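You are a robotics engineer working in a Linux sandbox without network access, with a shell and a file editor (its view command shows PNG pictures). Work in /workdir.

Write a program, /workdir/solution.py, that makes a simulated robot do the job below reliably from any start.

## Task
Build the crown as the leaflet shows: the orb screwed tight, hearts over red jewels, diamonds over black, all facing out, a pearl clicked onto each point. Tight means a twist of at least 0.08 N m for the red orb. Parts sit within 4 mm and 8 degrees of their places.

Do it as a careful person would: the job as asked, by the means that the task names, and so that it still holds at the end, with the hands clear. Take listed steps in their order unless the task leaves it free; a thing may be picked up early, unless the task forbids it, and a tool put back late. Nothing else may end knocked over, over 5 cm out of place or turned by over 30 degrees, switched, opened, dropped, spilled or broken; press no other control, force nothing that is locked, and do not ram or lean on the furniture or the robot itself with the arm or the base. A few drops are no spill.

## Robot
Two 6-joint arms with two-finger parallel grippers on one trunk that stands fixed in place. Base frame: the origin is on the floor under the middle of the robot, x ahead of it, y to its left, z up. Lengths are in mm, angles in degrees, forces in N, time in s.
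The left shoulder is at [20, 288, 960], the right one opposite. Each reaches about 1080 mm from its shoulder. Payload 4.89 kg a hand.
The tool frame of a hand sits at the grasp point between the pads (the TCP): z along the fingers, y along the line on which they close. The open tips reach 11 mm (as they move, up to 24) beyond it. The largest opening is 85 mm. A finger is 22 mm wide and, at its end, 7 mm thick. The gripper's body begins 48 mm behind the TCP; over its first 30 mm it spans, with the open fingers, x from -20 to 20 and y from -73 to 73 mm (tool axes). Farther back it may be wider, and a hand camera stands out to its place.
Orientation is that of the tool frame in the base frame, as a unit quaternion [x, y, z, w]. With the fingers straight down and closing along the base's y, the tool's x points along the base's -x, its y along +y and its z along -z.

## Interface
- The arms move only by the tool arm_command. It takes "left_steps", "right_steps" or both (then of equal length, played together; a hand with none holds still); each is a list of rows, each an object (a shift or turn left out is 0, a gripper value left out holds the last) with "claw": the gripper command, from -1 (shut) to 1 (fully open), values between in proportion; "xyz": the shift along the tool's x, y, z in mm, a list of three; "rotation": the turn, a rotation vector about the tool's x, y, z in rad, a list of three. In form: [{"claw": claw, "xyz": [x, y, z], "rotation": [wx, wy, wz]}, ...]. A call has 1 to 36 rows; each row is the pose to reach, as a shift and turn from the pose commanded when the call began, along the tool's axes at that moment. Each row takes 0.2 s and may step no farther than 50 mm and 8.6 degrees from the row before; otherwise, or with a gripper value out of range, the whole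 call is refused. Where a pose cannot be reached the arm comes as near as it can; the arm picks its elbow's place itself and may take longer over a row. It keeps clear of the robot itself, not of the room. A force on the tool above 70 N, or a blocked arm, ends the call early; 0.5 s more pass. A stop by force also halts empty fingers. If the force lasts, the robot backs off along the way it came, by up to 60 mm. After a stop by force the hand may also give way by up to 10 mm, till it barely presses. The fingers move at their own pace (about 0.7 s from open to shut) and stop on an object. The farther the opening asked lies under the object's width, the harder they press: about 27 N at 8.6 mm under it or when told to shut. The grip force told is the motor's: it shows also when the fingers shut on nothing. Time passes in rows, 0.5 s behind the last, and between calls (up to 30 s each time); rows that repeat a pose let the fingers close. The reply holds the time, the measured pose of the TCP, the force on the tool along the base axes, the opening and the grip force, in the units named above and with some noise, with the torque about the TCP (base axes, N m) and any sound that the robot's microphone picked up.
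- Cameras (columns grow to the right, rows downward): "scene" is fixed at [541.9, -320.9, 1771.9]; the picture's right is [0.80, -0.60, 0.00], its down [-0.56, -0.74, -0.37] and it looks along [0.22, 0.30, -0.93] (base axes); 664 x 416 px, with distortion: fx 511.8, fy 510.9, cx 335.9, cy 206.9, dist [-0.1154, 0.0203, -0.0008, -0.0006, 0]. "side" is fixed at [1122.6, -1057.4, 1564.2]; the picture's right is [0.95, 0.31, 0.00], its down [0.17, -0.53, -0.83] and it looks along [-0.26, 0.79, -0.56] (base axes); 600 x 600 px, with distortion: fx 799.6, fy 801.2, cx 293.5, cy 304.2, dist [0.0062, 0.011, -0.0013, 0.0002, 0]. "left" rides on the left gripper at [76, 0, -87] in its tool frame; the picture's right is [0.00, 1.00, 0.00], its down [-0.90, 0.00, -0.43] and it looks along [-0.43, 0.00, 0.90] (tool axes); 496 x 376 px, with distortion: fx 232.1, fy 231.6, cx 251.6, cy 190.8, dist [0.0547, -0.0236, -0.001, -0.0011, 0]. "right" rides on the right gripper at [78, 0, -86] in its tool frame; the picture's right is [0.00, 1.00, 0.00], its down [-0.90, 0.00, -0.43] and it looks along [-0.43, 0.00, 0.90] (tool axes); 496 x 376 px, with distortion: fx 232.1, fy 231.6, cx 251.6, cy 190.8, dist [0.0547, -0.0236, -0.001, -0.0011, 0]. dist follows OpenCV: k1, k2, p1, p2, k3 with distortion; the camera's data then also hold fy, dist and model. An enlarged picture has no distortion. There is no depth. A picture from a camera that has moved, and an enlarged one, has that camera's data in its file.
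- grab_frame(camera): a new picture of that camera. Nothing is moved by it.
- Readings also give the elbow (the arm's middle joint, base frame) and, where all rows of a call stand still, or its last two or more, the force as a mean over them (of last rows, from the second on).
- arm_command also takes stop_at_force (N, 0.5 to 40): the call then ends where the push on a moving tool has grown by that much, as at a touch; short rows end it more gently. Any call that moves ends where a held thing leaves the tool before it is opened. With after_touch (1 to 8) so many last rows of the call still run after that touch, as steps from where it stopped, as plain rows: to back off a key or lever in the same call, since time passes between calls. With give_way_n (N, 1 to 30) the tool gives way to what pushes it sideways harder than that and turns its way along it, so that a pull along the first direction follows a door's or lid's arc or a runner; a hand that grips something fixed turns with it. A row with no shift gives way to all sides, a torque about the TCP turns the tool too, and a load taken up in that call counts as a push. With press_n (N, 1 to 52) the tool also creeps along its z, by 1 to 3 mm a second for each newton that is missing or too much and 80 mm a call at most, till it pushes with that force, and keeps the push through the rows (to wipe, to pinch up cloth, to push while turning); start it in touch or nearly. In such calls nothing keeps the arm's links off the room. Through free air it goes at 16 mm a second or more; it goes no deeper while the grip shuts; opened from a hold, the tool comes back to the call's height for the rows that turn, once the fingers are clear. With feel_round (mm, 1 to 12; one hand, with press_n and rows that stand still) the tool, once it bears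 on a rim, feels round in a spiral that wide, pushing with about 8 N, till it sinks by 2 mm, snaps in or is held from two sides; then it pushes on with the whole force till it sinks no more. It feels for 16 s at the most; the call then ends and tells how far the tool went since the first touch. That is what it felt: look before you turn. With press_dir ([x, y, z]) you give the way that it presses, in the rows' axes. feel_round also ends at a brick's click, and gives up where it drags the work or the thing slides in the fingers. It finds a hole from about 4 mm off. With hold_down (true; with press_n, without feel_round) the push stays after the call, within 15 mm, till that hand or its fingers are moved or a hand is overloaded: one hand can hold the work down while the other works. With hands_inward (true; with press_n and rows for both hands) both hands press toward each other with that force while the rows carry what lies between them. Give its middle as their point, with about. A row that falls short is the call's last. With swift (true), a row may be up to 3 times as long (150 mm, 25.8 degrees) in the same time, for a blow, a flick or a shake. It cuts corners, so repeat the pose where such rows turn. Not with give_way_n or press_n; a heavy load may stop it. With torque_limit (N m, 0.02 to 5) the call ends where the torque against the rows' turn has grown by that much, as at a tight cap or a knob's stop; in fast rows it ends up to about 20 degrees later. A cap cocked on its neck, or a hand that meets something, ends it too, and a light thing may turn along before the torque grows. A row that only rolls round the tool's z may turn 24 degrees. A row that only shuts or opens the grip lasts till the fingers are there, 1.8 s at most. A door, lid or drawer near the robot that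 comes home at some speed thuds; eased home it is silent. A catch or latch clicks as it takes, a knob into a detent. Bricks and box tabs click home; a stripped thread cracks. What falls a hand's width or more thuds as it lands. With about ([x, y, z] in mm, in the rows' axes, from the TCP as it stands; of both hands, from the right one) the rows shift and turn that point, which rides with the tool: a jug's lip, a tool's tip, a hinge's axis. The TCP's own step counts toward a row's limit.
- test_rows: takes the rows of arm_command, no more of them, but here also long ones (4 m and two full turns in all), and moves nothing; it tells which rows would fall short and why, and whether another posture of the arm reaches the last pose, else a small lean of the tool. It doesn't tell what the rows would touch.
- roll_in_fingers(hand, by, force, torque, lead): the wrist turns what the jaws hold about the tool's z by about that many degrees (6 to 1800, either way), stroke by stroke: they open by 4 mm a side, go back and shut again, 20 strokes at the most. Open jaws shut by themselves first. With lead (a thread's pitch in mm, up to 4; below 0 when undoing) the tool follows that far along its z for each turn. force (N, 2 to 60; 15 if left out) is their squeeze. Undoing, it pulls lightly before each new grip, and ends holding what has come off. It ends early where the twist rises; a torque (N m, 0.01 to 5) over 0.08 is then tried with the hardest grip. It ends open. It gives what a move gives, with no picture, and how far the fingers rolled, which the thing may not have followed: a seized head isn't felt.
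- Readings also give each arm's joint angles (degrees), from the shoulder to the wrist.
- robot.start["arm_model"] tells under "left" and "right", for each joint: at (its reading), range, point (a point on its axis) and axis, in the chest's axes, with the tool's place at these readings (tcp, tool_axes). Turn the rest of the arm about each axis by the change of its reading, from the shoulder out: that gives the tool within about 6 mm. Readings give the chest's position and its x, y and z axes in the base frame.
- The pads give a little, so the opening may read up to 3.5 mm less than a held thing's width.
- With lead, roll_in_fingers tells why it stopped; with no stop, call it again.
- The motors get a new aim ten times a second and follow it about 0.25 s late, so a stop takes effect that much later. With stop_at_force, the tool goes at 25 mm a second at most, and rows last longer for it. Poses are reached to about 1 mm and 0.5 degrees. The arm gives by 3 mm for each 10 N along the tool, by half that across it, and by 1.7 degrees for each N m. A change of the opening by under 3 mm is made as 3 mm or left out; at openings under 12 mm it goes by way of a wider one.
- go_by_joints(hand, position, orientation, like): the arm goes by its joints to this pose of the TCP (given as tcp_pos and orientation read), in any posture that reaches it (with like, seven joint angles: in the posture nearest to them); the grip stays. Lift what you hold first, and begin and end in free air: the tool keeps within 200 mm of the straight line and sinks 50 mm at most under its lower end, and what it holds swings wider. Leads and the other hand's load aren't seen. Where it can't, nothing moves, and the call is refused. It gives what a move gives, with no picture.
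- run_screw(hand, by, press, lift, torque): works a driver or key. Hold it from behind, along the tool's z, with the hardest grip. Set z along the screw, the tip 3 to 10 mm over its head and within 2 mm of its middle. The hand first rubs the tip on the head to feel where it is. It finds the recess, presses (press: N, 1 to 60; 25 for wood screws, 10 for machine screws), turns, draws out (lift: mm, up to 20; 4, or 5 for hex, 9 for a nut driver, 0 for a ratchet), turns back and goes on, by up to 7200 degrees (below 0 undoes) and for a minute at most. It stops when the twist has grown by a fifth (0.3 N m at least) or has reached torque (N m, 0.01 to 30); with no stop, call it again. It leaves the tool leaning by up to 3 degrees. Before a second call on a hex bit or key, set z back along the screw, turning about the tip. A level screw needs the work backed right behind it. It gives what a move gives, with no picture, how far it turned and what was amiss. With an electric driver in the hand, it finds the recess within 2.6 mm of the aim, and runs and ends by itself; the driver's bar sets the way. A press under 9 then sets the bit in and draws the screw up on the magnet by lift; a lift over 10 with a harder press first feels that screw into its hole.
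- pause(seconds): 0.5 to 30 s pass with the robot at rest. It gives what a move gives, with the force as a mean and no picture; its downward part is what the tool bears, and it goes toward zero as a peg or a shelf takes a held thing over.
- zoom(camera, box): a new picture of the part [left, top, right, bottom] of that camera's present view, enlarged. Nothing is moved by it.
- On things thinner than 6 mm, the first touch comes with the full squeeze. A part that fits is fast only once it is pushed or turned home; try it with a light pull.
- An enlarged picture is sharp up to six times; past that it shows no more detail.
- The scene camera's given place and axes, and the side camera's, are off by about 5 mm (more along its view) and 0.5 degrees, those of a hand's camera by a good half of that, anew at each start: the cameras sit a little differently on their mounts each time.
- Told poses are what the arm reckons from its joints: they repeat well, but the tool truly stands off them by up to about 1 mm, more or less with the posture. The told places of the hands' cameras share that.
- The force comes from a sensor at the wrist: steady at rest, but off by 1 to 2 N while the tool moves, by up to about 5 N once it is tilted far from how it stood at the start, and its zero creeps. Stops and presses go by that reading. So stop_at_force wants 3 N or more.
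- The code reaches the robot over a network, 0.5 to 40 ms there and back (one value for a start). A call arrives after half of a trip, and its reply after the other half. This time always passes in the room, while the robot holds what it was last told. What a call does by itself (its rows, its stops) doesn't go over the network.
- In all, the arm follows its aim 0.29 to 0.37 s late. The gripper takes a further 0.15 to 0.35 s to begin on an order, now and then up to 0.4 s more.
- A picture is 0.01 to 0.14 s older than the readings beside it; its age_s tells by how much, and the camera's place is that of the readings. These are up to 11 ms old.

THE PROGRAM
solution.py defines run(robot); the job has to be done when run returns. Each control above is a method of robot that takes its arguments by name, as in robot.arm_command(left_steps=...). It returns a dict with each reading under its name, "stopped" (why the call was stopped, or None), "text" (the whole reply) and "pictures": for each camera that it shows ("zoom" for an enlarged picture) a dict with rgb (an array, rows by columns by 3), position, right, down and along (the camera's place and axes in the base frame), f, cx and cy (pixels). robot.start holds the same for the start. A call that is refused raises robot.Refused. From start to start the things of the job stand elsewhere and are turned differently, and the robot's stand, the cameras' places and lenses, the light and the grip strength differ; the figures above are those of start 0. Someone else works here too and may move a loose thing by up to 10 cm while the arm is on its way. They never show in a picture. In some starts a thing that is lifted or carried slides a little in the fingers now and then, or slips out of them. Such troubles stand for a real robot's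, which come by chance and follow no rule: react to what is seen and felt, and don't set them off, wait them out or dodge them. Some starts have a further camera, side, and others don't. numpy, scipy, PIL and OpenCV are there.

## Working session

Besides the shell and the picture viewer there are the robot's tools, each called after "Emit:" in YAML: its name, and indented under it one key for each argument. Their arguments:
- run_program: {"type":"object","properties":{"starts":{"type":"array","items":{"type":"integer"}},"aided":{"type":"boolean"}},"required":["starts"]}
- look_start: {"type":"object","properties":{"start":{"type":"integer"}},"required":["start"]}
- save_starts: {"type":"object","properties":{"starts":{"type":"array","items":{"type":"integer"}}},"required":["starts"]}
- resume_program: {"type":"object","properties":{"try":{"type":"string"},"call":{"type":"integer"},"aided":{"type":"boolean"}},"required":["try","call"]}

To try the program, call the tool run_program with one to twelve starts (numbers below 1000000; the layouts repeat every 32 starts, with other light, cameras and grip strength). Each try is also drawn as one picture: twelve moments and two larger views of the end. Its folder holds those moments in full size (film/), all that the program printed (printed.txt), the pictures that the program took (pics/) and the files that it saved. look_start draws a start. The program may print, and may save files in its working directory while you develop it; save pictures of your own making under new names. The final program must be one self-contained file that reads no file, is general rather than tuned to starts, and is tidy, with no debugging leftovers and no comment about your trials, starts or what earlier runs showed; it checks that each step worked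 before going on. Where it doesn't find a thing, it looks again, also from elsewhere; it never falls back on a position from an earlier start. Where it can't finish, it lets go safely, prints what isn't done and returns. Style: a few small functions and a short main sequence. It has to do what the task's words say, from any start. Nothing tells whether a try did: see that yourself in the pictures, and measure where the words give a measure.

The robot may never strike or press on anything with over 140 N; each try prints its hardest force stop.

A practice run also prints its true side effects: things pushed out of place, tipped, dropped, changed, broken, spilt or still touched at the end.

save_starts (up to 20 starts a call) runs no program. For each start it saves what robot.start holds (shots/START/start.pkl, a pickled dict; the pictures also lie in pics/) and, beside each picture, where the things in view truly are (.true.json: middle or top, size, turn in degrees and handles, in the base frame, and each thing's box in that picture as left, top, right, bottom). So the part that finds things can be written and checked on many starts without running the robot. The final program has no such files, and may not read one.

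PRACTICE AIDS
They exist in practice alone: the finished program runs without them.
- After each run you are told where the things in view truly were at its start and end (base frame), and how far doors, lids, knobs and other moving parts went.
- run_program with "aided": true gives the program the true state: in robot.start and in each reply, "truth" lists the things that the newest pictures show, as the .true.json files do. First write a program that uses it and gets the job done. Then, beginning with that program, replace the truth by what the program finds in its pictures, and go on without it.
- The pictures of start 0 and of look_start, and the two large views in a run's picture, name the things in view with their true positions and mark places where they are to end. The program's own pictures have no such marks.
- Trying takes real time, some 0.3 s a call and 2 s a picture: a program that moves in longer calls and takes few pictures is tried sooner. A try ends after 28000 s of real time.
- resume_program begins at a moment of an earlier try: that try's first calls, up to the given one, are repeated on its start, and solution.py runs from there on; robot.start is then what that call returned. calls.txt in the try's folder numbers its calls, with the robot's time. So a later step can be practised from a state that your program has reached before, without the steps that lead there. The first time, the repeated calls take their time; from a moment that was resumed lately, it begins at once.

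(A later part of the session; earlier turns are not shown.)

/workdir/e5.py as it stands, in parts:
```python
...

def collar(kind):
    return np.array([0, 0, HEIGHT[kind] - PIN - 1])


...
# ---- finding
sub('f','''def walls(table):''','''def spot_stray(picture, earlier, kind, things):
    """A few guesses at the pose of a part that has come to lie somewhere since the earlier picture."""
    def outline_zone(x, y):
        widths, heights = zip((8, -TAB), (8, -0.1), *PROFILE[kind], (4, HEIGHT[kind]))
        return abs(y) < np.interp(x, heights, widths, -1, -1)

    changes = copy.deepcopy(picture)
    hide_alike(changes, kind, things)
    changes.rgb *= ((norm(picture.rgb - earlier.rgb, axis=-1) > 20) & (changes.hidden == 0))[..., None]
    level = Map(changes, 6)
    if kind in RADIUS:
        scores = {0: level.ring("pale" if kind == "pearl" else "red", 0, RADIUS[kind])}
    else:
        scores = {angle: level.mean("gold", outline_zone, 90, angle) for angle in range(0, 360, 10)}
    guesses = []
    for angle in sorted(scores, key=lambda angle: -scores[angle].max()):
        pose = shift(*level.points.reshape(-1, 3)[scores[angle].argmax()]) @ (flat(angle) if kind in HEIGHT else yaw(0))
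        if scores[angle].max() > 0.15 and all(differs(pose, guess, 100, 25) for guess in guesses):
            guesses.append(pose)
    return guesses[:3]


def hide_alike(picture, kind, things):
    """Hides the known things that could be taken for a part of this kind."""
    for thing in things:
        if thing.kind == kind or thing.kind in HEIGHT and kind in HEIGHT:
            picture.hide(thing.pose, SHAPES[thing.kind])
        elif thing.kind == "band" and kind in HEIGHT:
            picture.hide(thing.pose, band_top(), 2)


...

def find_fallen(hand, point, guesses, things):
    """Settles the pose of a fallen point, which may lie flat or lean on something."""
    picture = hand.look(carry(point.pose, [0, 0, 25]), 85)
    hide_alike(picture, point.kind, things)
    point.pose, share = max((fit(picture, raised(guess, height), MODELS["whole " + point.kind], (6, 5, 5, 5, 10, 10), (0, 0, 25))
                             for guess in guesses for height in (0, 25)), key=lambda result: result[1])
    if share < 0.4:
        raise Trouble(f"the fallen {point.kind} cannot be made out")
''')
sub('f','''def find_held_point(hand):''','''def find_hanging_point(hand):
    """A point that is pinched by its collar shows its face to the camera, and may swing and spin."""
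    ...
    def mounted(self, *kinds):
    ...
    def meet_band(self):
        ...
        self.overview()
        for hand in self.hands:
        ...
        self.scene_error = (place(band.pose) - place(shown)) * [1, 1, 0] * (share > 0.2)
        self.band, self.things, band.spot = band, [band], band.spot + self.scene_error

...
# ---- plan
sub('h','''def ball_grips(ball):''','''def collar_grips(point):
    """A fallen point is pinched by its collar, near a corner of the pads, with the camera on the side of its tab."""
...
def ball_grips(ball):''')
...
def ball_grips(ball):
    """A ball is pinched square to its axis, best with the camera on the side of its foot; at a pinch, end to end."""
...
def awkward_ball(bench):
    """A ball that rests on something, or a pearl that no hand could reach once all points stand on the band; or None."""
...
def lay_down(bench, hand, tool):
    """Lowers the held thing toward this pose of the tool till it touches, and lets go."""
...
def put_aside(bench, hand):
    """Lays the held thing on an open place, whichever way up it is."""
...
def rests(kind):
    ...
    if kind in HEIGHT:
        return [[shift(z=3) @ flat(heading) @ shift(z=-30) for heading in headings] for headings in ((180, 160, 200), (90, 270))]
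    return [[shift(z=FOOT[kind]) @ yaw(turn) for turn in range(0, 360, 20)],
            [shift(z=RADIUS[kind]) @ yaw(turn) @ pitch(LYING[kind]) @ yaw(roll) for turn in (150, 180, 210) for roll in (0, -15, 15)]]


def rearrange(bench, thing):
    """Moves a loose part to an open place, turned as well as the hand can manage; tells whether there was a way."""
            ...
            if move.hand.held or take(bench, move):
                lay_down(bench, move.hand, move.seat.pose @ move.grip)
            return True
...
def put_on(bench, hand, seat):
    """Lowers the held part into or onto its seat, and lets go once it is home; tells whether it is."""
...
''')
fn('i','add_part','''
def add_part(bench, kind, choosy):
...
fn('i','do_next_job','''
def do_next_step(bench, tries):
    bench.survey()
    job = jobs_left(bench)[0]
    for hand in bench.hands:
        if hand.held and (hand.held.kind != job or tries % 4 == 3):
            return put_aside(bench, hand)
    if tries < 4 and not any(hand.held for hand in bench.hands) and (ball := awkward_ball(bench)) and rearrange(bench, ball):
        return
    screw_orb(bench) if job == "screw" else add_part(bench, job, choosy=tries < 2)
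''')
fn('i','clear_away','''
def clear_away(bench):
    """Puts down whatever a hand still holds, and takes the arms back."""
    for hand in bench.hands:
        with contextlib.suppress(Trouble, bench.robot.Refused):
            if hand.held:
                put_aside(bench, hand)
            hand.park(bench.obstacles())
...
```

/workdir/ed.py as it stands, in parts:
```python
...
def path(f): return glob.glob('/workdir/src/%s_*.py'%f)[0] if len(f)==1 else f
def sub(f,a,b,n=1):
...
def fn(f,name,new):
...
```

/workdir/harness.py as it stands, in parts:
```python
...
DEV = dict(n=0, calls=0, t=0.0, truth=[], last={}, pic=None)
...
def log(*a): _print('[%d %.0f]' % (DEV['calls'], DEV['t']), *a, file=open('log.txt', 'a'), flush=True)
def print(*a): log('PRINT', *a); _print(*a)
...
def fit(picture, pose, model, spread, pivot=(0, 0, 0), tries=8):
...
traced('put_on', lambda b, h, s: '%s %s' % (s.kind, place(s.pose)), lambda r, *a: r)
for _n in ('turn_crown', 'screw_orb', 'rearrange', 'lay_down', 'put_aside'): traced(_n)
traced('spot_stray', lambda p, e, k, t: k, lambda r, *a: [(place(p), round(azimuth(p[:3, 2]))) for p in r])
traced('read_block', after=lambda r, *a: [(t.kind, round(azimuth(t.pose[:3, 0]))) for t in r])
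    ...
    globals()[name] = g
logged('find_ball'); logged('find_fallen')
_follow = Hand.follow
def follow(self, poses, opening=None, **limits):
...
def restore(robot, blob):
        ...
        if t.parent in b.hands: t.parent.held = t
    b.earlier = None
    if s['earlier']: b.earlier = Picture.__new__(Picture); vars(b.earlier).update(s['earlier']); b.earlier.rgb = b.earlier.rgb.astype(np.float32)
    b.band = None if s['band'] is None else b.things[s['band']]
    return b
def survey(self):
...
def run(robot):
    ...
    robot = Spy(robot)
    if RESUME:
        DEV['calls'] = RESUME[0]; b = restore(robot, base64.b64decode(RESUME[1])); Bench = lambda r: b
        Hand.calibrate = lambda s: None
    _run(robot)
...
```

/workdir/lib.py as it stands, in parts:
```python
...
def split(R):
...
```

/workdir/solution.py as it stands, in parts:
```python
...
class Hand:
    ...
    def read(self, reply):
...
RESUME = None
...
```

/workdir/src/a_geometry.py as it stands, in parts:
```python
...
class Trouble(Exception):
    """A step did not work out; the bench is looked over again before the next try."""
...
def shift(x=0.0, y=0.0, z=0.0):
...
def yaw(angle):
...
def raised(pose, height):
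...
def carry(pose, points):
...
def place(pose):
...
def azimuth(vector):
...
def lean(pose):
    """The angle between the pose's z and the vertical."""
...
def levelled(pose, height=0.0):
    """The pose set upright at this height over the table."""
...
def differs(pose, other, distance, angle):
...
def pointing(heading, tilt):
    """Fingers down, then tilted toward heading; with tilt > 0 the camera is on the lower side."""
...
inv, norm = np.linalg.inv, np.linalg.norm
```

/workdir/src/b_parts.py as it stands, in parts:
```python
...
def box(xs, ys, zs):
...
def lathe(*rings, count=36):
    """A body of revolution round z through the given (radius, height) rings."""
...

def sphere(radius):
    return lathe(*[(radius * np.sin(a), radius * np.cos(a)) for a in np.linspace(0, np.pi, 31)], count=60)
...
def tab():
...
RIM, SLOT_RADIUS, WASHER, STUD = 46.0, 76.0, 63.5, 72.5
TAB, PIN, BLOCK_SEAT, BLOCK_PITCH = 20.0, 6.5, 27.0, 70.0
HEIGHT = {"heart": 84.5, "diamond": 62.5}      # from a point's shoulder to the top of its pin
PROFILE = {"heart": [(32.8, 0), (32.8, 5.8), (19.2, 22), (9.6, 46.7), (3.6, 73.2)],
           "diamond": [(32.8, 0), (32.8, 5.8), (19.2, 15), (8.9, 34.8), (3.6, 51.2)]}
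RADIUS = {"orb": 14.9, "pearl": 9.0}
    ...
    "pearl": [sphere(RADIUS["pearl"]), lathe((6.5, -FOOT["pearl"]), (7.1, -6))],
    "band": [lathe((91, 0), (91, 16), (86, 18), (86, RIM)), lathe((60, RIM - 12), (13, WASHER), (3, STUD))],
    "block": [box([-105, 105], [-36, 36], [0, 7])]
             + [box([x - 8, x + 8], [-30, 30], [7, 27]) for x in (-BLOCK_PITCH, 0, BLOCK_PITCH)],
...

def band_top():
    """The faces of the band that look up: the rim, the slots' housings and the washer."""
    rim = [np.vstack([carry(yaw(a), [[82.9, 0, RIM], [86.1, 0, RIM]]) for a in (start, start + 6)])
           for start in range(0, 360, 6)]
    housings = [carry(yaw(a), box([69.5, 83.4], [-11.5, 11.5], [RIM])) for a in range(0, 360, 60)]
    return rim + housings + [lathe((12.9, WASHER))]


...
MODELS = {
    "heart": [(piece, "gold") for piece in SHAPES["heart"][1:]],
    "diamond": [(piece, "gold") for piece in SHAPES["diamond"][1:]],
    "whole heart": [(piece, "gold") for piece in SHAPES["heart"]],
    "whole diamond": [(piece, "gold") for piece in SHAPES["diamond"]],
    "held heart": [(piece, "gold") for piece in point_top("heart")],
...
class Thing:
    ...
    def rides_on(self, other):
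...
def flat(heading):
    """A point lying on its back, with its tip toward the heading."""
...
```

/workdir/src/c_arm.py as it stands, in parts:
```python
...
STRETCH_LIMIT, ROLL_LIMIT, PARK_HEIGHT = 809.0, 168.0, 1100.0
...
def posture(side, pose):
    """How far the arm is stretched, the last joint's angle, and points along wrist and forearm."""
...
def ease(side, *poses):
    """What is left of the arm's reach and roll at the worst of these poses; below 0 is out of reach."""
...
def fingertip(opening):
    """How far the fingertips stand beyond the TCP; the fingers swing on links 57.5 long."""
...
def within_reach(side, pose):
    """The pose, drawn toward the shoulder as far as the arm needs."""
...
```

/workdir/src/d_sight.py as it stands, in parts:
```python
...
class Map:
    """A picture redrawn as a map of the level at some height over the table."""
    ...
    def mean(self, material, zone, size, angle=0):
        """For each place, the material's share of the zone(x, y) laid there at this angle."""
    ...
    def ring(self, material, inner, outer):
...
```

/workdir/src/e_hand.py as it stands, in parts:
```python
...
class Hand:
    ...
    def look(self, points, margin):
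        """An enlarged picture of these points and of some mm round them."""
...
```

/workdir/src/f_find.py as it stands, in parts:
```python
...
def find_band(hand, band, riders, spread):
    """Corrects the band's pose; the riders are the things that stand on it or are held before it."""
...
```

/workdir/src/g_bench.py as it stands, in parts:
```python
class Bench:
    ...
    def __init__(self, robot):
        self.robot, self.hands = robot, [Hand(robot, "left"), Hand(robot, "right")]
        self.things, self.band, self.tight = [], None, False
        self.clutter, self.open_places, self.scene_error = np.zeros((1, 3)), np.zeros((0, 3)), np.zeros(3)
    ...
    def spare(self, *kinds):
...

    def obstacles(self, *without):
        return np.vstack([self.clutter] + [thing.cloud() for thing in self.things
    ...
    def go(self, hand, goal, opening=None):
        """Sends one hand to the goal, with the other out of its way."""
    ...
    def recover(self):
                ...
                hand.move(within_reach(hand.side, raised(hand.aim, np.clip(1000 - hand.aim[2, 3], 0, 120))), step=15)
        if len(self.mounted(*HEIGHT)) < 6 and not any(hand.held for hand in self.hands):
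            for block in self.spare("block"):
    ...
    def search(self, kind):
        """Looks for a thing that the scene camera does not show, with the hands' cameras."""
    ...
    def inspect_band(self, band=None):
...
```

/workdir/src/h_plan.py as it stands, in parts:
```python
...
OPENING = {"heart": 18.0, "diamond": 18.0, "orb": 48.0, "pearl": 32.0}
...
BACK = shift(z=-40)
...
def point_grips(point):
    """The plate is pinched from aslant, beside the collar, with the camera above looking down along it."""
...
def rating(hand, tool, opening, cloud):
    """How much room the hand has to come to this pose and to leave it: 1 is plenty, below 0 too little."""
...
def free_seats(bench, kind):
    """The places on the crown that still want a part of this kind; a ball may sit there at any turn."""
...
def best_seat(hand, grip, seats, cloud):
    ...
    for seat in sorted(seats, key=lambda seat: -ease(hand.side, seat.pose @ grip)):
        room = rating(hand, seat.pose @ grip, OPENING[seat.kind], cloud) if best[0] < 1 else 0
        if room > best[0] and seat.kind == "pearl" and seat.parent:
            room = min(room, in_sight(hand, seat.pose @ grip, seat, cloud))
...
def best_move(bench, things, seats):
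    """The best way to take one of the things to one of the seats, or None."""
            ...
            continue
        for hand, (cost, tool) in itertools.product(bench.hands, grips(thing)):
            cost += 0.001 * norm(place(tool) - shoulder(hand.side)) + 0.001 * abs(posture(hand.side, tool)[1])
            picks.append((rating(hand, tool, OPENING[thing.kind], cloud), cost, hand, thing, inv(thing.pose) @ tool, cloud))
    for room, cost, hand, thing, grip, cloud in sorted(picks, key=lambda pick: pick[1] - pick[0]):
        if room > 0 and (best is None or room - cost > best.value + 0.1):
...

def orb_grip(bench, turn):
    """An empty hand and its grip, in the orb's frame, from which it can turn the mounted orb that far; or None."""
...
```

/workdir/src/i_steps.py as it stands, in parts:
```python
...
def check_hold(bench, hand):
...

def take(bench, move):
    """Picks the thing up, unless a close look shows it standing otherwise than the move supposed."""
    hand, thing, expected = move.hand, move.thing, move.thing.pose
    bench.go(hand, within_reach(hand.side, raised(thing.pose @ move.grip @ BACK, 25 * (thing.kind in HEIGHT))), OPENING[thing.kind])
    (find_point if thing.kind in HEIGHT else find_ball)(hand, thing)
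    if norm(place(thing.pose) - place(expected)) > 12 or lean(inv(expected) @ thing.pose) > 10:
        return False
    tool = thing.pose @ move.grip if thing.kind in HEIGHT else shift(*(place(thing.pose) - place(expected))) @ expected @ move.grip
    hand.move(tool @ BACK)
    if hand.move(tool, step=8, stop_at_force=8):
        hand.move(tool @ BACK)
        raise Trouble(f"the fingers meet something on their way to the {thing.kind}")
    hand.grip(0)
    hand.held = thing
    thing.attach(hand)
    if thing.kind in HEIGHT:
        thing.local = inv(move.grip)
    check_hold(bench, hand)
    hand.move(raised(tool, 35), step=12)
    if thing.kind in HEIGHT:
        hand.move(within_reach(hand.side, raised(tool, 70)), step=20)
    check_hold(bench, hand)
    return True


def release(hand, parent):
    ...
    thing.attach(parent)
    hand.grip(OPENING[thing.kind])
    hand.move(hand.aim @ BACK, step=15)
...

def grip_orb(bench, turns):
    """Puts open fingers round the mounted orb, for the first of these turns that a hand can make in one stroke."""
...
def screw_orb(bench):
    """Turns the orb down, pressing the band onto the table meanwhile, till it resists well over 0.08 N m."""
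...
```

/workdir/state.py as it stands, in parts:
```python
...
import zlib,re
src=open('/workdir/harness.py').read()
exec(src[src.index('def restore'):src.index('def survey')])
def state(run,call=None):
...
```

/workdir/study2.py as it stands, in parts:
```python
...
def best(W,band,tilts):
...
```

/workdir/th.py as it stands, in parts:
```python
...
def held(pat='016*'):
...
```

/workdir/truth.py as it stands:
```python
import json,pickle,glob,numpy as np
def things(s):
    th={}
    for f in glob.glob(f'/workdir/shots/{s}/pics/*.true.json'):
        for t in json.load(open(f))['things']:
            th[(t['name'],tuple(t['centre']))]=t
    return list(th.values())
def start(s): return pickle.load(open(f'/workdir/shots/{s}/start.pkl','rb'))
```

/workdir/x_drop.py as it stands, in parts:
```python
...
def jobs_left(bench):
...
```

View /workdir/v/a.png

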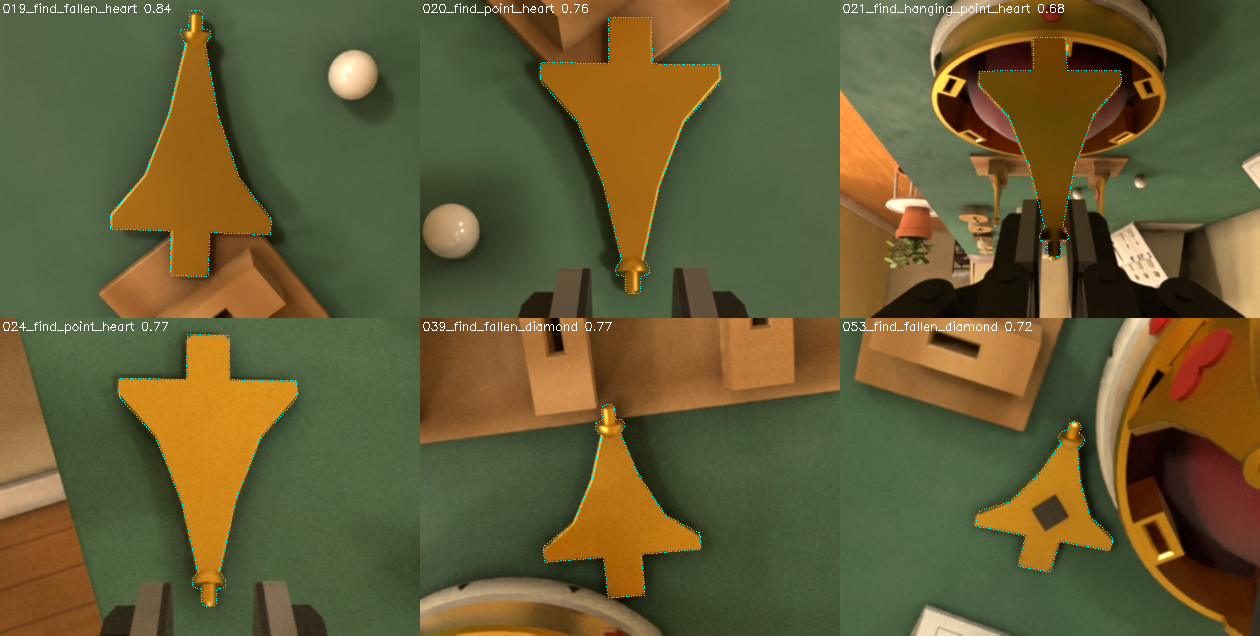

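```bash
cd /workdir && export OMP_NUM_THREADS=1; cat > e9.py <<'EOF'
from ed import *
sub('b','''    "band": [lathe((91, 0), (91, 16), (86, 18), (86, RIM)), lathe((60, RIM - 12), (13, WASHER), (3, STUD))],
''','''    "band": around(12, box([83, 86], [-9, 9], [0, RIM])) + around(12, box([86, 91], [-9, 9], [0, 16]))
            + around(60, box([69.5, 83], [-11.5, 11.5], [RIM - TAB, RIM]))
            + [lathe((64, 17), (56, 39), (40, 52), (13, WASHER), (3, STUD))],
''')
sub('b','''def sphere(radius):''','''def around(step, piece):
    return [carry(yaw(angle), piece) for angle in range(0, 360, step)]


def sphere(radius):''')
fn('b','band_top','''
def band_top():
    """The faces of the band that look up: the rim, the slots' housings and the washer."""
    edge = box([82.9, 86.1], [0], [RIM])
    return (around(6, np.r_[edge, carry(yaw(6), edge)]) + around(60, box([69.5, 83.4], [-11.5, 11.5], [RIM]))
            + [lathe((12.9, WASHER))])
''')
sub('b','''def collar(kind):''','''def fallen(thing):
    return thing.kind in HEIGHT and thing.parent is None


def collar(kind):''')
fn('f','spot_stray','''
def spot_stray(picture, earlier, kind, things):
    """Guesses at the pose of a part that has come to lie on the table, or on something, since the earlier picture."""
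    def outline_zone(x, y):
        widths, heights = zip((8, -TAB), (8, -0.1), *PROFILE[kind], (4, HEIGHT[kind]))
        return abs(y) < np.interp(x, heights, widths, -1, -1)

    changes = copy.deepcopy(picture)
    hide_alike(changes, kind, things)
    changes.rgb *= ((norm(picture.rgb - earlier.rgb, axis=-1) > 20) & (changes.hidden == 0))[..., None]
    level = Map(changes, 4)
    if kind in RADIUS:
        scores = {0: level.ring("pale" if kind == "pearl" else "red", 0, RADIUS[kind])}
    else:
        scores = {angle: level.mean("gold", outline_zone, 90, angle) for angle in range(0, 360, 10)}
    guesses = []
    for angle in sorted(scores, key=lambda angle: -scores[angle].max()):
        pose = shift(*level.points.reshape(-1, 3)[scores[angle].argmax()]) @ (flat(angle) if kind in HEIGHT else yaw(0))
        if scores[angle].max() > 0.15 and all(differs(pose, guess, 100, 25) for guess in guesses):
            guesses.append(pose)
    rays = [(guess, place(picture.view) - place(guess)) for guess in guesses[:3]]
    return [shift(*(ray * height / ray[2])) @ guess for guess, ray in rays for height in (15, 0, 30, 45)]
''')
fn('f','find_fallen','''
def find_fallen(hand, point, guesses, things):
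    """Settles the pose of a fallen point, which may lie flat or lean on something."""
    picture = hand.look(carry(point.pose, [0, 0, 25]), 90)
    hide_alike(picture, point.kind, things)
    point.pose, share = max((fit(picture, guess, MODELS["whole " + point.kind], (6, 5, 5, 5, 10, 10), (0, 0, 25), 5)
                             for guess in guesses), key=lambda result: result[1])
    if share < 0.4:
        raise Trouble(f"the fallen {point.kind} cannot be made out")
''')
fn('h','collar_grips','''
def fallen_grips(point, to_mount):
    """A fallen point is pinched with a corner of the pads; to be mounted, by its collar with the camera toward its tab."""
    sites = [(0, collar(point.kind), [0, 0, way]) for way in (1, -1)] + [(0.1, [0, 0, -13], [0, 0, way]) for way in (1, -1)]
    sites += [(0.5, [0, 26 * side, 6], [0, side * way, -0.38 * way]) for side in (1, -1) for way in (1, -1)]
    for (cost, site, along), tilt in itertools.product(sites[:1] if to_mount else sites, (55, 45, 35, 20, 0, -20, -35, -45)):
        margin = 4.5 / (abs(np.sin(np.radians(tilt))) + np.cos(np.radians(tilt)))
        offset = shift((11 - margin) * np.sign(tilt or -np.dot(site, along)), 0, margin - fingertip(14))
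        tool = shift(*carry(point.pose, site)) @ pointing(azimuth(point.pose[:3, :3] @ along), -tilt) @ offset
        yield cost + abs(abs(tilt) - 40) / 200 + 0.1 * (tilt < 0), tool
''')
fn('h','grips','''
def grips(thing, to_mount):
    if thing.kind in RADIUS:
        return ball_grips(thing)
    return fallen_grips(thing, to_mount) if fallen(thing) else point_grips(thing)


def opening_for(thing):
    return 24.0 if fallen(thing) else OPENING[thing.kind]
''')
sub('h','''itertools.product(bench.hands, grips(thing)):''','''itertools.product(bench.hands, grips(thing, seats[0].parent is not None)):''')
sub('h','''            picks.append((rating(hand, tool, OPENING[thing.kind], cloud), cost, hand, thing, inv(thing.pose) @ tool, cloud))
''','''            room = rating(hand, raised(tool, 6 * fallen(thing)), opening_for(thing), cloud)
            picks.append((room, cost, hand, thing, inv(thing.pose) @ tool, cloud))
''')
sub('h','''        room = rating(hand, seat.pose @ grip, OPENING[seat.kind], cloud) if best[0] < 1 else 0
''','''        room = rating(hand, raised(seat.pose @ grip, 6 * fallen(seat)), opening_for(seat), cloud) if best[0] < 1 else 0
''')
fn('h','arc','''
def arc(tool, middle, turn, slide=(0, 0, 0)):
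    """Rows that take the tool clockwise round the vertical through the middle, which may slide meanwhile."""
    return [shift(*(middle + np.multiply(part, slide))) @ yaw(-part * turn) @ inv(shift(*middle)) @ tool
            for part in np.linspace(0, 1, int((turn + 2 * norm(slide)) / 8) + 2)]
''')
fn('h','orb_grip','''
def orb_grip(bench, turn, slide):
    """An empty hand and its grip, in the orb's frame, from which it can move the mounted orb that far; or None."""
    orb, options = bench.mounted("orb")[0], []
    middle, cloud = place(orb.pose), bench.obstacles(orb)
    for hand, tilt, heading in itertools.product(bench.hands, (0, 12, 24, 36), range(0, 360, 10)):
        tool = shift(*middle) @ pointing(heading, tilt) @ shift(z=-15)
        way = arc(tool, middle, turn, slide)
        room = 0 if hand.held else min(ease(hand.side, *way[::3], way[-1]) / 12, 1)
        if room > 0 and posture(hand.side, tool)[1] - turn > -ROLL_LIMIT:
            room = min(room, rating(hand, tool, 42, cloud), rating(hand, way[-1], 42, bench.clutter))
            if room > 0:
                options.append((room - tilt / 100, hand, inv(shift(*middle)) @ tool))
    return max(options, key=lambda option: option[0])[1:] if options else None
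''')
fn('i','take','''
def take(bench, move):
    """Picks the thing up, unless a close look shows it standing otherwise than the move supposed."""
    hand, thing, expected, is_point = move.hand, move.thing, move.thing.pose, move.thing.kind in HEIGHT
    bench.go(hand, within_reach(hand.side, raised(expected @ move.grip @ BACK, 25 * is_point)), opening_for(thing))
    (find_point if is_point else find_ball)(hand, thing)
    if norm(place(thing.pose) - place(expected)) > 12 or lean(inv(expected) @ thing.pose) > 10:
        return False
    tool = thing.pose @ move.grip if is_point else shift(*(place(thing.pose) - place(expected))) @ expected @ move.grip
    hand.move(tool @ BACK)
    if hand.move(tool, step=8, stop_at_force=6 if fallen(thing) else 8):
        if differs(hand.pose, tool, 7 * fallen(thing), 5):
            hand.move(tool @ BACK)
            raise Trouble(f"the fingers meet something on their way to the {thing.kind}")
        tool = hand.pose
    hand.grip(0)
    hand.held, thing.parent, thing.local = thing, hand, inv(tool if is_point else hand.pose) @ thing.pose
    check_hold(bench, hand)
    hand.move(raised(tool, 35), step=12)
    if is_point:
        hand.move(within_reach(hand.side, raised(tool, 70)), step=20)
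    check_hold(bench, hand)
    return True
''')
sub('i','hand.grip(OPENING[thing.kind])','hand.grip(max(OPENING[thing.kind], hand.width + 7))')
sub('i','''for headings in ((180, 160, 200), (90, 270))]''','''
                for headings in ((180, 160, 200), (135, 225), (90, 270), (45, 315, 0))]''')
sub('i',"for heading in headings] \n","for heading in headings]\n")
sub('i','lay_down(bench, move.hand, move.seat.pose @ move.grip)','lay_down(bench, move.hand, move.seat.pose @ inv(thing.local))')
fn('i','grip_orb','''
def grip_orb(bench, turns, slide=(0, 0, 0)):
    """Puts open fingers round the mounted orb, for the first of these turns that a hand can make in one stroke."""
    orb = bench.mounted("orb")[0]
    for turn in turns:
        if hold := orb_grip(bench, turn, slide):
            hand, grip = hold
            bench.go(hand, shift(*place(orb.pose)) @ grip @ BACK, 42)
            find_band(hand, bench.band, bench.mounted("orb", *HEIGHT), 3)
            hand.move(shift(*place(orb.pose)) @ grip, step=12)
            return turn, hand, hand.aim, place(orb.pose)
    raise Trouble("the orb cannot be reached for turning")


def move_crown(bench, turns, slide=(0, 0, 0)):
    """Moves the crown over the table by its orb; it is only ever turned the way that tightens the orb."""
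    band, (turn, hand, tool, middle) = bench.band, grip_orb(bench, turns, slide)
    hand.grip(0)
    band.seen = False
    hand.follow(arc(tool, middle, turn, slide))
    band.pose, band.spot = shift(*slide) @ band.pose @ yaw(-turn), band.spot + slide
    hand.grip(42)
    hand.move(hand.aim @ BACK)
    bench.inspect_band()


def value_with(bench, band_pose, parts, seats):
    """The value that the best move would have if the band stood at this pose."""
    start, bench.band.pose = bench.band.pose, band_pose
    move = best_move(bench, parts, seats)
    bench.band.pose = start
    return move.value if move else -np.inf
''')
fn('i','turn_crown','''
def turn_crown(bench, parts, seats, least):
    """Turns the crown till a move of one of the parts has at least this value; tells whether there was such a turn."""
    values = {}
    for turn in range(15, 360, 15) if bench.tight and parts else ():
        if (value := value_with(bench, bench.band.pose @ yaw(-turn), parts, seats)) > least:
            values[turn] = value - turn / 300
        elif values:
            break
    if values:
        move_crown(bench, range(max(values, key=values.get), 0, -15))
    return bool(values)


def make_room(bench, parts):
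    """Slides the crown a little away from a part that it hems in; tells whether that was of use."""
    band, options = bench.band, []
    others = bench.obstacles(*[thing for thing in bench.things if thing.rides_on(band)])
    for heading in range(0, 360, 30) if bench.tight else ():
        goal = bench.home + 42 * yaw(heading)[:3, 0]
        if norm(others[:, :2] - goal[:2], axis=1).min() > 95:
            slide = goal - place(band.pose)
            options += [(value_with(bench, shift(*slide) @ band.pose @ yaw(-turn), [part], [part]), turn, slide)
                        for part in parts for turn in (0, 30, 60)]
    value, turn, slide = max(options, key=lambda option: option[0], default=(-np.inf, 0, 0))
    if value > -np.inf:
        move_crown(bench, [turn], slide)
    return value > -np.inf
''')
fn('i','add_part','''
def add_part(bench, parts, choosy):
    """Puts one of the parts on the crown, or does what has to come before that; tells whether there was a way."""
    for _ in range(8):
        parts, seats = bench.held() or parts, free_seats(bench, parts[0].kind)
        ready = [part for part in parts if part.parent or part.kind in HEIGHT or lean(part.pose) < 20]
        move = best_move(bench, ready, seats)
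        if (move is None or choosy and move.value < -0.35) and turn_crown(bench, ready, seats, move.value + 0.3 if move else -9):
            return True
        if move is None:
            loose = [part for part in parts if part.parent is None]
            return any(rearrange(bench, part) for part in bench.held() or loose) or make_room(bench, loose)
        if not move.hand.held:
            take(bench, move)
        elif put_on(bench, move.hand, move.seat):
            return True
    return False
''')
fn('i','do_next_step','''
def do_next_step(bench, tries):
    bench.survey()
    job = jobs_left(bench)[0]
    for thing in bench.held():
        if thing.kind != job or tries % 4 == 3:
            return put_aside(bench, thing.parent)
    if tries < 4 and not bench.held() and (ball := awkward_ball(bench)) and rearrange(bench, ball):
        return
    if job == "screw":
        return screw_orb(bench)
    if not bench.spare(job):
        bench.search(job)
    astray = [part for part in bench.spare(job) if job in HEIGHT and part.parent in (None, bench.band)]
    if not any(add_part(bench, parts, choosy=tries < 2) for parts in (astray, bench.spare(job)) if parts):
        raise Trouble(f"no {job} can be brought to the crown")
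''')
sub('g','''    def obstacles(self''','''    def held(self):
        return [hand.held for hand in self.hands if hand.held]

    def obstacles(self''')
sub('g','and not any(hand.held for hand in self.hands):','and not self.held():')
sub('g','self.things, self.band, self.tight = [], None, False','self.things, self.band, self.home, self.tight = [], None, None, False')
sub('g','self.band, self.things, band.spot = band, [band], band.spot + self.scene_error','self.band, self.home, self.things = band, place(levelled(band.pose)), [band]\n        band.spot = band.spot + self.scene_error')
sub('/workdir/harness.py',"('turn_crown', 'screw_orb',","('turn_crown', 'make_room', 'screw_orb',")
sub('/workdir/harness.py',"    b.earlier = None\n","    b.earlier = None\n    if not hasattr(b, 'home'): b.home = place(b.things[s['band']].pose)\n")
EOF
python3 e9.py; sed -n 60,100p mock.py
```

```text
    g['fit']=lambda picture,pose,*a,**k:(pose,1); g['read_jewels']=lambda *a:None
    g['find_held_point']=lambda hand:0; g['find_band']=lambda hand,band,r,s: hand.look(place(band.pose),90); g['find_ball']=lambda hand,b: hand.look(place(b.pose),40)
    for name in('turn_crown','rearrange','take'):
        def wrapf(f,name=name):
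            def w(*a):
                if name!='take': ev.append(name[0].upper())
                else: m=a[1]; ev.append('%s%s%d'%(m.thing.kind[0],m.hand.name[0],180-lean(m.thing.pose@m.grip)))
                return f(*a)
            return w
        g[name]=wrapf(ORIG[name])
    t0=time.time(); dev.print=lambda *a: ev.append(' '.join(map(str,a)))
    run(R)
    print(n,' '.join(ev),'| sim %d pics %d cpu %d'%(R.rows*.2+R.calls*.6,R.pics,time.time()-t0),flush=True)
ORIG={k:globals()[k] for k in('turn_crown','rearrange','take')}
if __name__=='__main__':
    undefined()
    for n in sys.argv[1:]:
        try: trial(int(n))
        except AssertionError as e:
            import traceback; print(n,'ASSERT',e,[f.name for f in traceback.extract_tb(e.__traceback__)])
```

```bash
cd /workdir && export OMP_NUM_THREADS=1; cat > t1.py <<'EOF'
from state import *
import dev
def tell(m):
    P,Q=m.thing.pose@m.grip,m.seat.pose@m.grip
    return '%.2f %s site %s tilt %.0f roll %.0f -> %s hd %.0f tilt %.0f roll %.0f'%(m.value,m.hand.name,carry(m.grip,[0,0,20]).round(),180-lean(P),posture(m.hand.side,P)[1],place(m.seat.pose).round(),azimuth(m.seat.pose[:3,2]),180-lean(Q),posture(m.hand.side,Q)[1])
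class Done(Exception): pass
def take(b,m): print('  take',tell(m)); raise Done
def move_crown(b,turns,slide=(0,0,0)):
    print('  crown',turns,slide,[t for t in turns if orb_grip(b,t,slide)][:1]); b.band.pose=shift(*slide)@b.band.pose@yaw(-turns[0])
dev.take,dev.move_crown=take,move_crown
for s in (127,128,133,140):
    b=state('022_start%d'%s); t=[t for t in b.things if fallen(t)]; print(s); t0=time.time()
    try:
        for k in range(3): print('  ',add_part(b,t,True),'%.0fs'%(time.time()-t0))
    except Done: print('   %.0fs'%(time.time()-t0))
EOF
python3 t1.py; python3 mock.py 30 0
```

```text
127
  crown [0] [-36.37  21.     0.  ] [0]
   True 4s
  take -0.27 right site [  6.  -0. -18.] tilt 35 roll -9 -> [698.   0. 743.] hd -160 tilt 38 roll -3
   5s
128
  crown [0] [-21.    36.37   0.  ] [0]
   True 3s
  take -0.27 right site [ 5. -0. -7.] tilt 35 roll 2 -> [518.  -0. 743.] hd 160 tilt 34 roll 146
   3s
133
  crown [60] [ 21.   -36.37   0.  ] [60]
   True 11s
  take -0.01 left site [ 3.  0. -6.] tilt 20 roll -12 -> [418. -20. 743.] hd 160 tilt 13 roll 15
   11s
140
  take -0.21 right site [ 7. -1. 81.] tilt 45 roll -152 -> [700. -30. 743.] hd 180 tilt 47 roll -5
   0s
30 T R or0 T R or54 or15 hr30 T hl30 hl30 dr15 dl15 T dr15 pl15 pl15 pr15 pl15 pr15 pl30 The crown is built. | sim 755 pics 66 cpu 26
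0 T R or30 ol14 hl30 hr30 T hl30 dl15 dr15 T dr15 pl15 pl15 pr15 pr15 pr15 pr45 The crown is built. | sim 698 pics 64 cpu 21
```

```bash
cd /workdir && export OMP_NUM_THREADS=1; cat > build.py <<'EOF'
import sys,glob,base64,os,re
src=''.join(open(f).read() for f in sorted(glob.glob('/workdir/src/[a-z]_*.py')))
if sys.argv[1:2]!=['final']:
    res={}
    for run,call in zip(sys.argv[1::2],map(int,sys.argv[2::2])):
        d=glob.glob('/workdir/runs/%s*'%run)[0]; call=min(c for c in (int(f[-7:-4]) for f in glob.glob(d+'/state*.bin')) if c>=call)
        t=int(re.search(r'^\[%d (\d+)\] == survey'%call,open(d+'/log.txt').read(),re.M).group(1)); print(os.path.basename(d),'call',call,'t',t)
        res[t]=(call,base64.b64encode(open(d+'/state%03d.bin'%call,'rb').read()).decode())
    src+=open('/workdir/harness.py').read()+'RESUMES = %r\n'%(res,)+(open(os.environ['X']).read() if os.environ.get('X') else '')
open('/workdir/solution.py','w').write(src); compile(src,'s','exec'); print(len(src.split('\n')),'lines')
EOF
python3 - <<'EOF'
from ed import *
sub('/workdir/harness.py',"    if RESUME:\n","    if RESUMES:\n        RESUME = RESUMES[min(RESUMES, key=lambda t: abs(t - robot.start['t']))]\n")
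EOF
cat > x_stop.py <<'EOF'
_jobs = jobs_left
def jobs_left(bench):
    left = _jobs(bench); DEV.setdefault('first', len(left))
    return left if len(left) > DEV['first'] - 1 else []
EOF
X=x_stop.py python3 build.py 022_start127 277 022_start128 132 022_start133 218 022_start140 159; head -5 runs/022_start127/calls.txt; sed -n '277,281p' runs/022_start127/calls.txt | cut -c1-150
```

```text
022_start127 call 278 t 677
022_start128 call 133 t 354
022_start133 call 219 t 526
022_start140 call 160 t 408
1647 lines
1 3.5 s arm_command
2 7.9 s arm_command
3 7.9 s grab_frame
4 9.7 s zoom
5 10.2 s zoom
277 676.0 s arm_command
278 677.3 s arm_command
279 682.2 s arm_command
280 684.0 s arm_command
281 684.0 s grab_frame
```

Emit:
resume_program:
  try: "022_start127"
  call: 278
  aided: true

```text
start 127: the program ran to its end; ended at 1111 s after 159 calls; force stops 0; side effects: none; picture: runs/023_start127/film.png
truly, at the start (base frame, mm): crown band middle [876.0, 81.0, 776.0], turned -2.0 degrees; tall heart point middle [789.0, 266.0, 799.0], turned -102.0 degrees; short diamond point middle [751.0, -69.0, 788.0], turned -89.0 degrees; tall heart point middle [926.0, 237.0, 799.0], turned -102.0 degrees; short diamond point middle [857.0, 251.0, 788.0], turned -102.0 degrees; tall heart point middle [891.0, -67.0, 799.0], turned -89.0 degrees; short diamond point middle [821.0, -68.0, 788.0], turned -89.0 degrees; pearl middle [767.0, 429.0, 750.0], turned 108.0 degrees; pearl middle [747.0, 7.0, 750.0], turned -55.0 degrees; pearl middle [725.0, 345.0, 750.0], turned 24.0 degrees; pearl middle [729.0, 113.0, 750.0], turned 157.0 degrees; pearl middle [640.0, 145.0, 750.0], turned -77.0 degrees; pearl middle [689.0, -162.0, 750.0], turned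 -34.0 degrees; red orb middle [838.0, -149.0, 754.0], turned 105.0 degrees; slotted block middle [821.0, -68.0, 753.0], turned -89.0 degrees; rib section middle [688.0, -421.0, 754.0], turned -82.0 degrees
truly, at the end (base frame, mm): crown band middle [823.0, 72.0, 776.0], turned 150.0 degrees; tall heart point middle [862.0, 139.0, 818.0], turned 150.0 degrees; short diamond point middle [785.0, 139.0, 807.0], turned -150.0 degrees; tall heart point middle [746.0, 73.0, 818.0], turned -90.0 degrees; short diamond point middle [900.0, 72.0, 807.0], turned 90.0 degrees; tall heart point middle [861.0, 6.0, 818.0], turned 30.0 degrees; short diamond point middle [784.0, 7.0, 807.0], turned -29.0 degrees; pearl middle [767.0, 429.0, 750.0], turned 108.0 degrees; pearl middle [736.0, -2.0, 750.0], turned -59.0 degrees; pearl middle [725.0, 345.0, 750.0], turned 24.0 degrees; pearl middle [729.0, 113.0, 750.0], turned 157.0 degrees; pearl middle [640.0, 145.0, 750.0], turned -77.0 degrees; pearl middle [689.0, -162.0, 750.0], turned -34.0 degrees; red orb middle [823.0, 72.0, 823.0], turned 3.0 degrees
Trouble: the band is not where it was expected
The crown is built.
```

Emit:
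resume_program:
  try: "022_start128"
  call: 133
  aided: true

```text
start 128: the program ran to its end; ended at 687 s after 128 calls; force stops 0; side effects: none; picture: runs/024_start128/film.png
truly, at the start (base frame, mm): crown band middle [860.0, -39.0, 776.0], turned 49.0 degrees; tall heart point middle [708.0, 69.0, 799.0], turned -50.0 degrees; short diamond point middle [868.0, -246.0, 788.0], turned -45.0 degrees; tall heart point middle [816.0, 159.0, 799.0], turned -50.0 degrees; short diamond point middle [762.0, 114.0, 788.0], turned -50.0 degrees; tall heart point middle [966.0, -146.0, 799.0], turned -45.0 degrees; short diamond point middle [917.0, -196.0, 788.0], turned -45.0 degrees; pearl middle [556.0, 216.0, 750.0], turned -114.0 degrees; pearl middle [903.0, -314.0, 750.0], turned 83.0 degrees; pearl middle [603.0, 121.0, 750.0], turned -49.0 degrees; pearl middle [945.0, -259.0, 750.0], turned -121.0 degrees; pearl middle [659.0, -129.0, 750.0], turned -48.0 degrees; pearl middle [869.0, -354.0, 750.0], turned 3.0 degrees; red orb middle [698.0, -167.0, 754.0], turned -100.0 degrees; slotted block middle [762.0, 114.0, 753.0], turned -50.0 degrees; slotted block middle [917.0, -196.0, 753.0], turned -45.0 degrees
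truly, at the end (base frame, mm): crown band middle [862.0, 2.0, 776.0], turned 5.0 degrees; tall heart point middle [793.0, 34.0, 818.0], turned -115.0 degrees; short diamond point middle [868.0, -246.0, 788.0], turned -45.0 degrees; tall heart point middle [816.0, 159.0, 799.0], turned -50.0 degrees; short diamond point middle [762.0, 114.0, 788.0], turned -50.0 degrees; tall heart point middle [925.0, 46.0, 818.0], turned 126.0 degrees; short diamond point middle [917.0, -196.0, 788.0], turned -45.0 degrees; pearl middle [556.0, 216.0, 750.0], turned -114.0 degrees; pearl middle [903.0, -314.0, 750.0], turned 83.0 degrees; pearl middle [603.0, 121.0, 750.0], turned -49.0 degrees; pearl middle [945.0, -259.0, 750.0], turned -121.0 degrees; pearl middle [659.0, -129.0, 750.0], turned -48.0 degrees; pearl middle [869.0, -354.0, 750.0], turned 3.0 degrees; red orb middle [862.0, 2.0, 823.0], turned 171.0 degrees
The crown is built.
```

Emit:
resume_program:
  try: "022_start133"
  call: 219
  aided: true

```text
start 133: the program ran to its end; ended at 747 s after 89 calls; force stops 0; side effects: none; picture: runs/025_start133/film.png
truly, at the start (base frame, mm): crown band middle [769.0, -62.0, 776.0], turned -33.0 degrees; tall heart point middle [599.0, 19.0, 799.0], turned -33.0 degrees; short diamond point middle [881.0, -228.0, 788.0], turned -44.0 degrees; tall heart point middle [675.0, 136.0, 799.0], turned -33.0 degrees; short diamond point middle [637.0, 77.0, 788.0], turned -33.0 degrees; tall heart point middle [979.0, -128.0, 799.0], turned -44.0 degrees; short diamond point middle [930.0, -178.0, 788.0], turned -44.0 degrees; pearl middle [372.0, 47.0, 750.0], turned 140.0 degrees; pearl middle [547.0, -215.0, 750.0], turned 135.0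 degrees; pearl middle [546.0, 127.0, 750.0], turned 69.0 degrees; pearl middle [803.0, -238.0, 750.0], turned -26.0 degrees; pearl middle [468.0, -22.0, 750.0], turned 170.0 degrees; pearl middle [1068.0, -321.0, 750.0], turned 30.0 degrees; red orb middle [558.0, -94.0, 754.0], turned 175.0 degrees; slotted block middle [637.0, 77.0, 753.0], turned -33.0 degrees; leaflet middle [920.0, 178.0, 873.0], turned -47.0 degrees
truly, at the end (base frame, mm): crown band middle [790.0, -102.0, 776.0], turned -101.0 degrees; tall heart point middle [840.0, -44.0, 818.0], turned 139.0 degrees; short diamond point middle [881.0, -228.0, 788.0], turned -45.0 degrees; tall heart point middle [814.0, -174.0, 818.0], turned 19.0 degrees; short diamond point middle [740.0, -159.0, 807.0], turned -41.0 degrees; tall heart point middle [715.0, -87.0, 818.0], turned -101.0 degrees; short diamond point middle [931.0, -178.0, 788.0], turned -45.0 degrees; pearl middle [372.0, 47.0, 750.0], turned 140.0 degrees; pearl middle [547.0, -215.0, 750.0], turned 135.0 degrees; pearl middle [546.0, 127.0, 750.0], turned 69.0 degrees; pearl middle [803.0, -238.0, 750.0], turned -26.0 degrees; pearl middle [468.0, -22.0, 750.0], turned 170.0 degrees; pearl middle [1068.0, -321.0, 750.0], turned 30.0 degrees; red orb middle [790.0, -102.0, 823.0], turned 138.0 degrees
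The crown is built.
```

Emit:
resume_program:
  try: "022_start140"
  call: 160
  aided: true

```text
start 140: the program ran to its end; ended at 1263 s after 303 calls; force stops 0; side effects: none; picture: runs/026_start140/film.png
truly, at the start (base frame, mm): crown band middle [763.0, 83.0, 776.0], turned -3.0 degrees; tall heart point middle [712.0, 276.0, 799.0], turned -99.0 degrees; short diamond point middle [758.0, -102.0, 788.0], turned -94.0 degrees; tall heart point middle [850.0, 255.0, 799.0], turned -99.0 degrees; short diamond point middle [781.0, 266.0, 788.0], turned -99.0 degrees; tall heart point middle [897.0, -111.0, 799.0], turned -94.0 degrees; short diamond point middle [827.0, -106.0, 788.0], turned -94.0 degrees; pearl middle [755.0, 429.0, 750.0], turned -76.0 degrees; pearl middle [905.0, -200.0, 750.0], turned -44.0 degrees; pearl middle [956.0, 179.0, 750.0], turned 65.0 degrees; pearl middle [853.0, -336.0, 750.0], turned 84.0 degrees; pearl middle [679.0, 394.0, 750.0], turned -19.0 degrees; pearl middle [841.0, -206.0, 750.0], turned -67.0 degrees; red orb middle [932.0, 88.0, 754.0], turned 19.0 degrees; slotted block middle [781.0, 266.0, 753.0], turned -99.0 degrees; slotted block middle [827.0, -106.0, 753.0], turned -94.0 degrees
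truly, at the end (base frame, mm): crown band middle [778.0, 103.0, 776.0], turned -34.0 degrees; tall heart point middle [745.0, 172.0, 818.0], turned -154.0 degrees; short diamond point middle [758.0, -102.0, 788.0], turned -93.0 degrees; tall heart point middle [855.0, 98.0, 818.0], turned 86.0 degrees; short diamond point middle [781.0, 266.0, 788.0], turned -99.0 degrees; tall heart point middle [722.0, 14.0, 744.0], turned 34.0 degrees; short diamond point middle [827.0, -106.0, 788.0], turned -93.0 degrees; pearl middle [755.0, 429.0, 750.0], turned -76.0 degrees; pearl middle [905.0, -200.0, 750.0], turned -44.0 degrees; pearl middle [956.0, 179.0, 750.0], turned 65.0 degrees; pearl middle [853.0, -336.0, 750.0], turned 84.0 degrees; pearl middle [679.0, 394.0, 750.0], turned -19.0 degrees; pearl middle [841.0, -206.0, 750.0], turned -67.0 degrees; red orb middle [778.0, 103.0, 823.0], turned 153.0 degrees
Trouble: the right hand was stopped: stopped in row 6 (right hand): the held thing left the tool; the commanded pose is now the measured one
Trouble: the right hand was stopped: stopped in row 10 (right hand): the held thing left the tool; the commanded pose is now the measured one
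Trouble: the right hand was stopped: stopped in row 1 (right hand): the held thing left the tool; the commanded pose is now the measured one
Trouble: the heart is not in the fingers
Trouble: the fingers meet something on their way to the heart
Trouble: the fingers meet something on their way to the heart
Trouble: the right hand was stopped: stopped in row 1 (right hand): the held thing left the tool; the commanded pose is now the measured one
Trouble: the fingers meet something on their way to the heart
Trouble: the fingers meet something on their way to the heart
Trouble: the right hand was stopped: stopped in row 4 (right hand): the held thing left the tool; the commanded pose is now the measured one
Trouble: the fingers meet something on their way to the heart
Trouble: the fingers meet something on their way to the heart
Not done: heart, diamond, diamond, diamond, pearl, pearl, pearl, pearl, pearl, pearl
```

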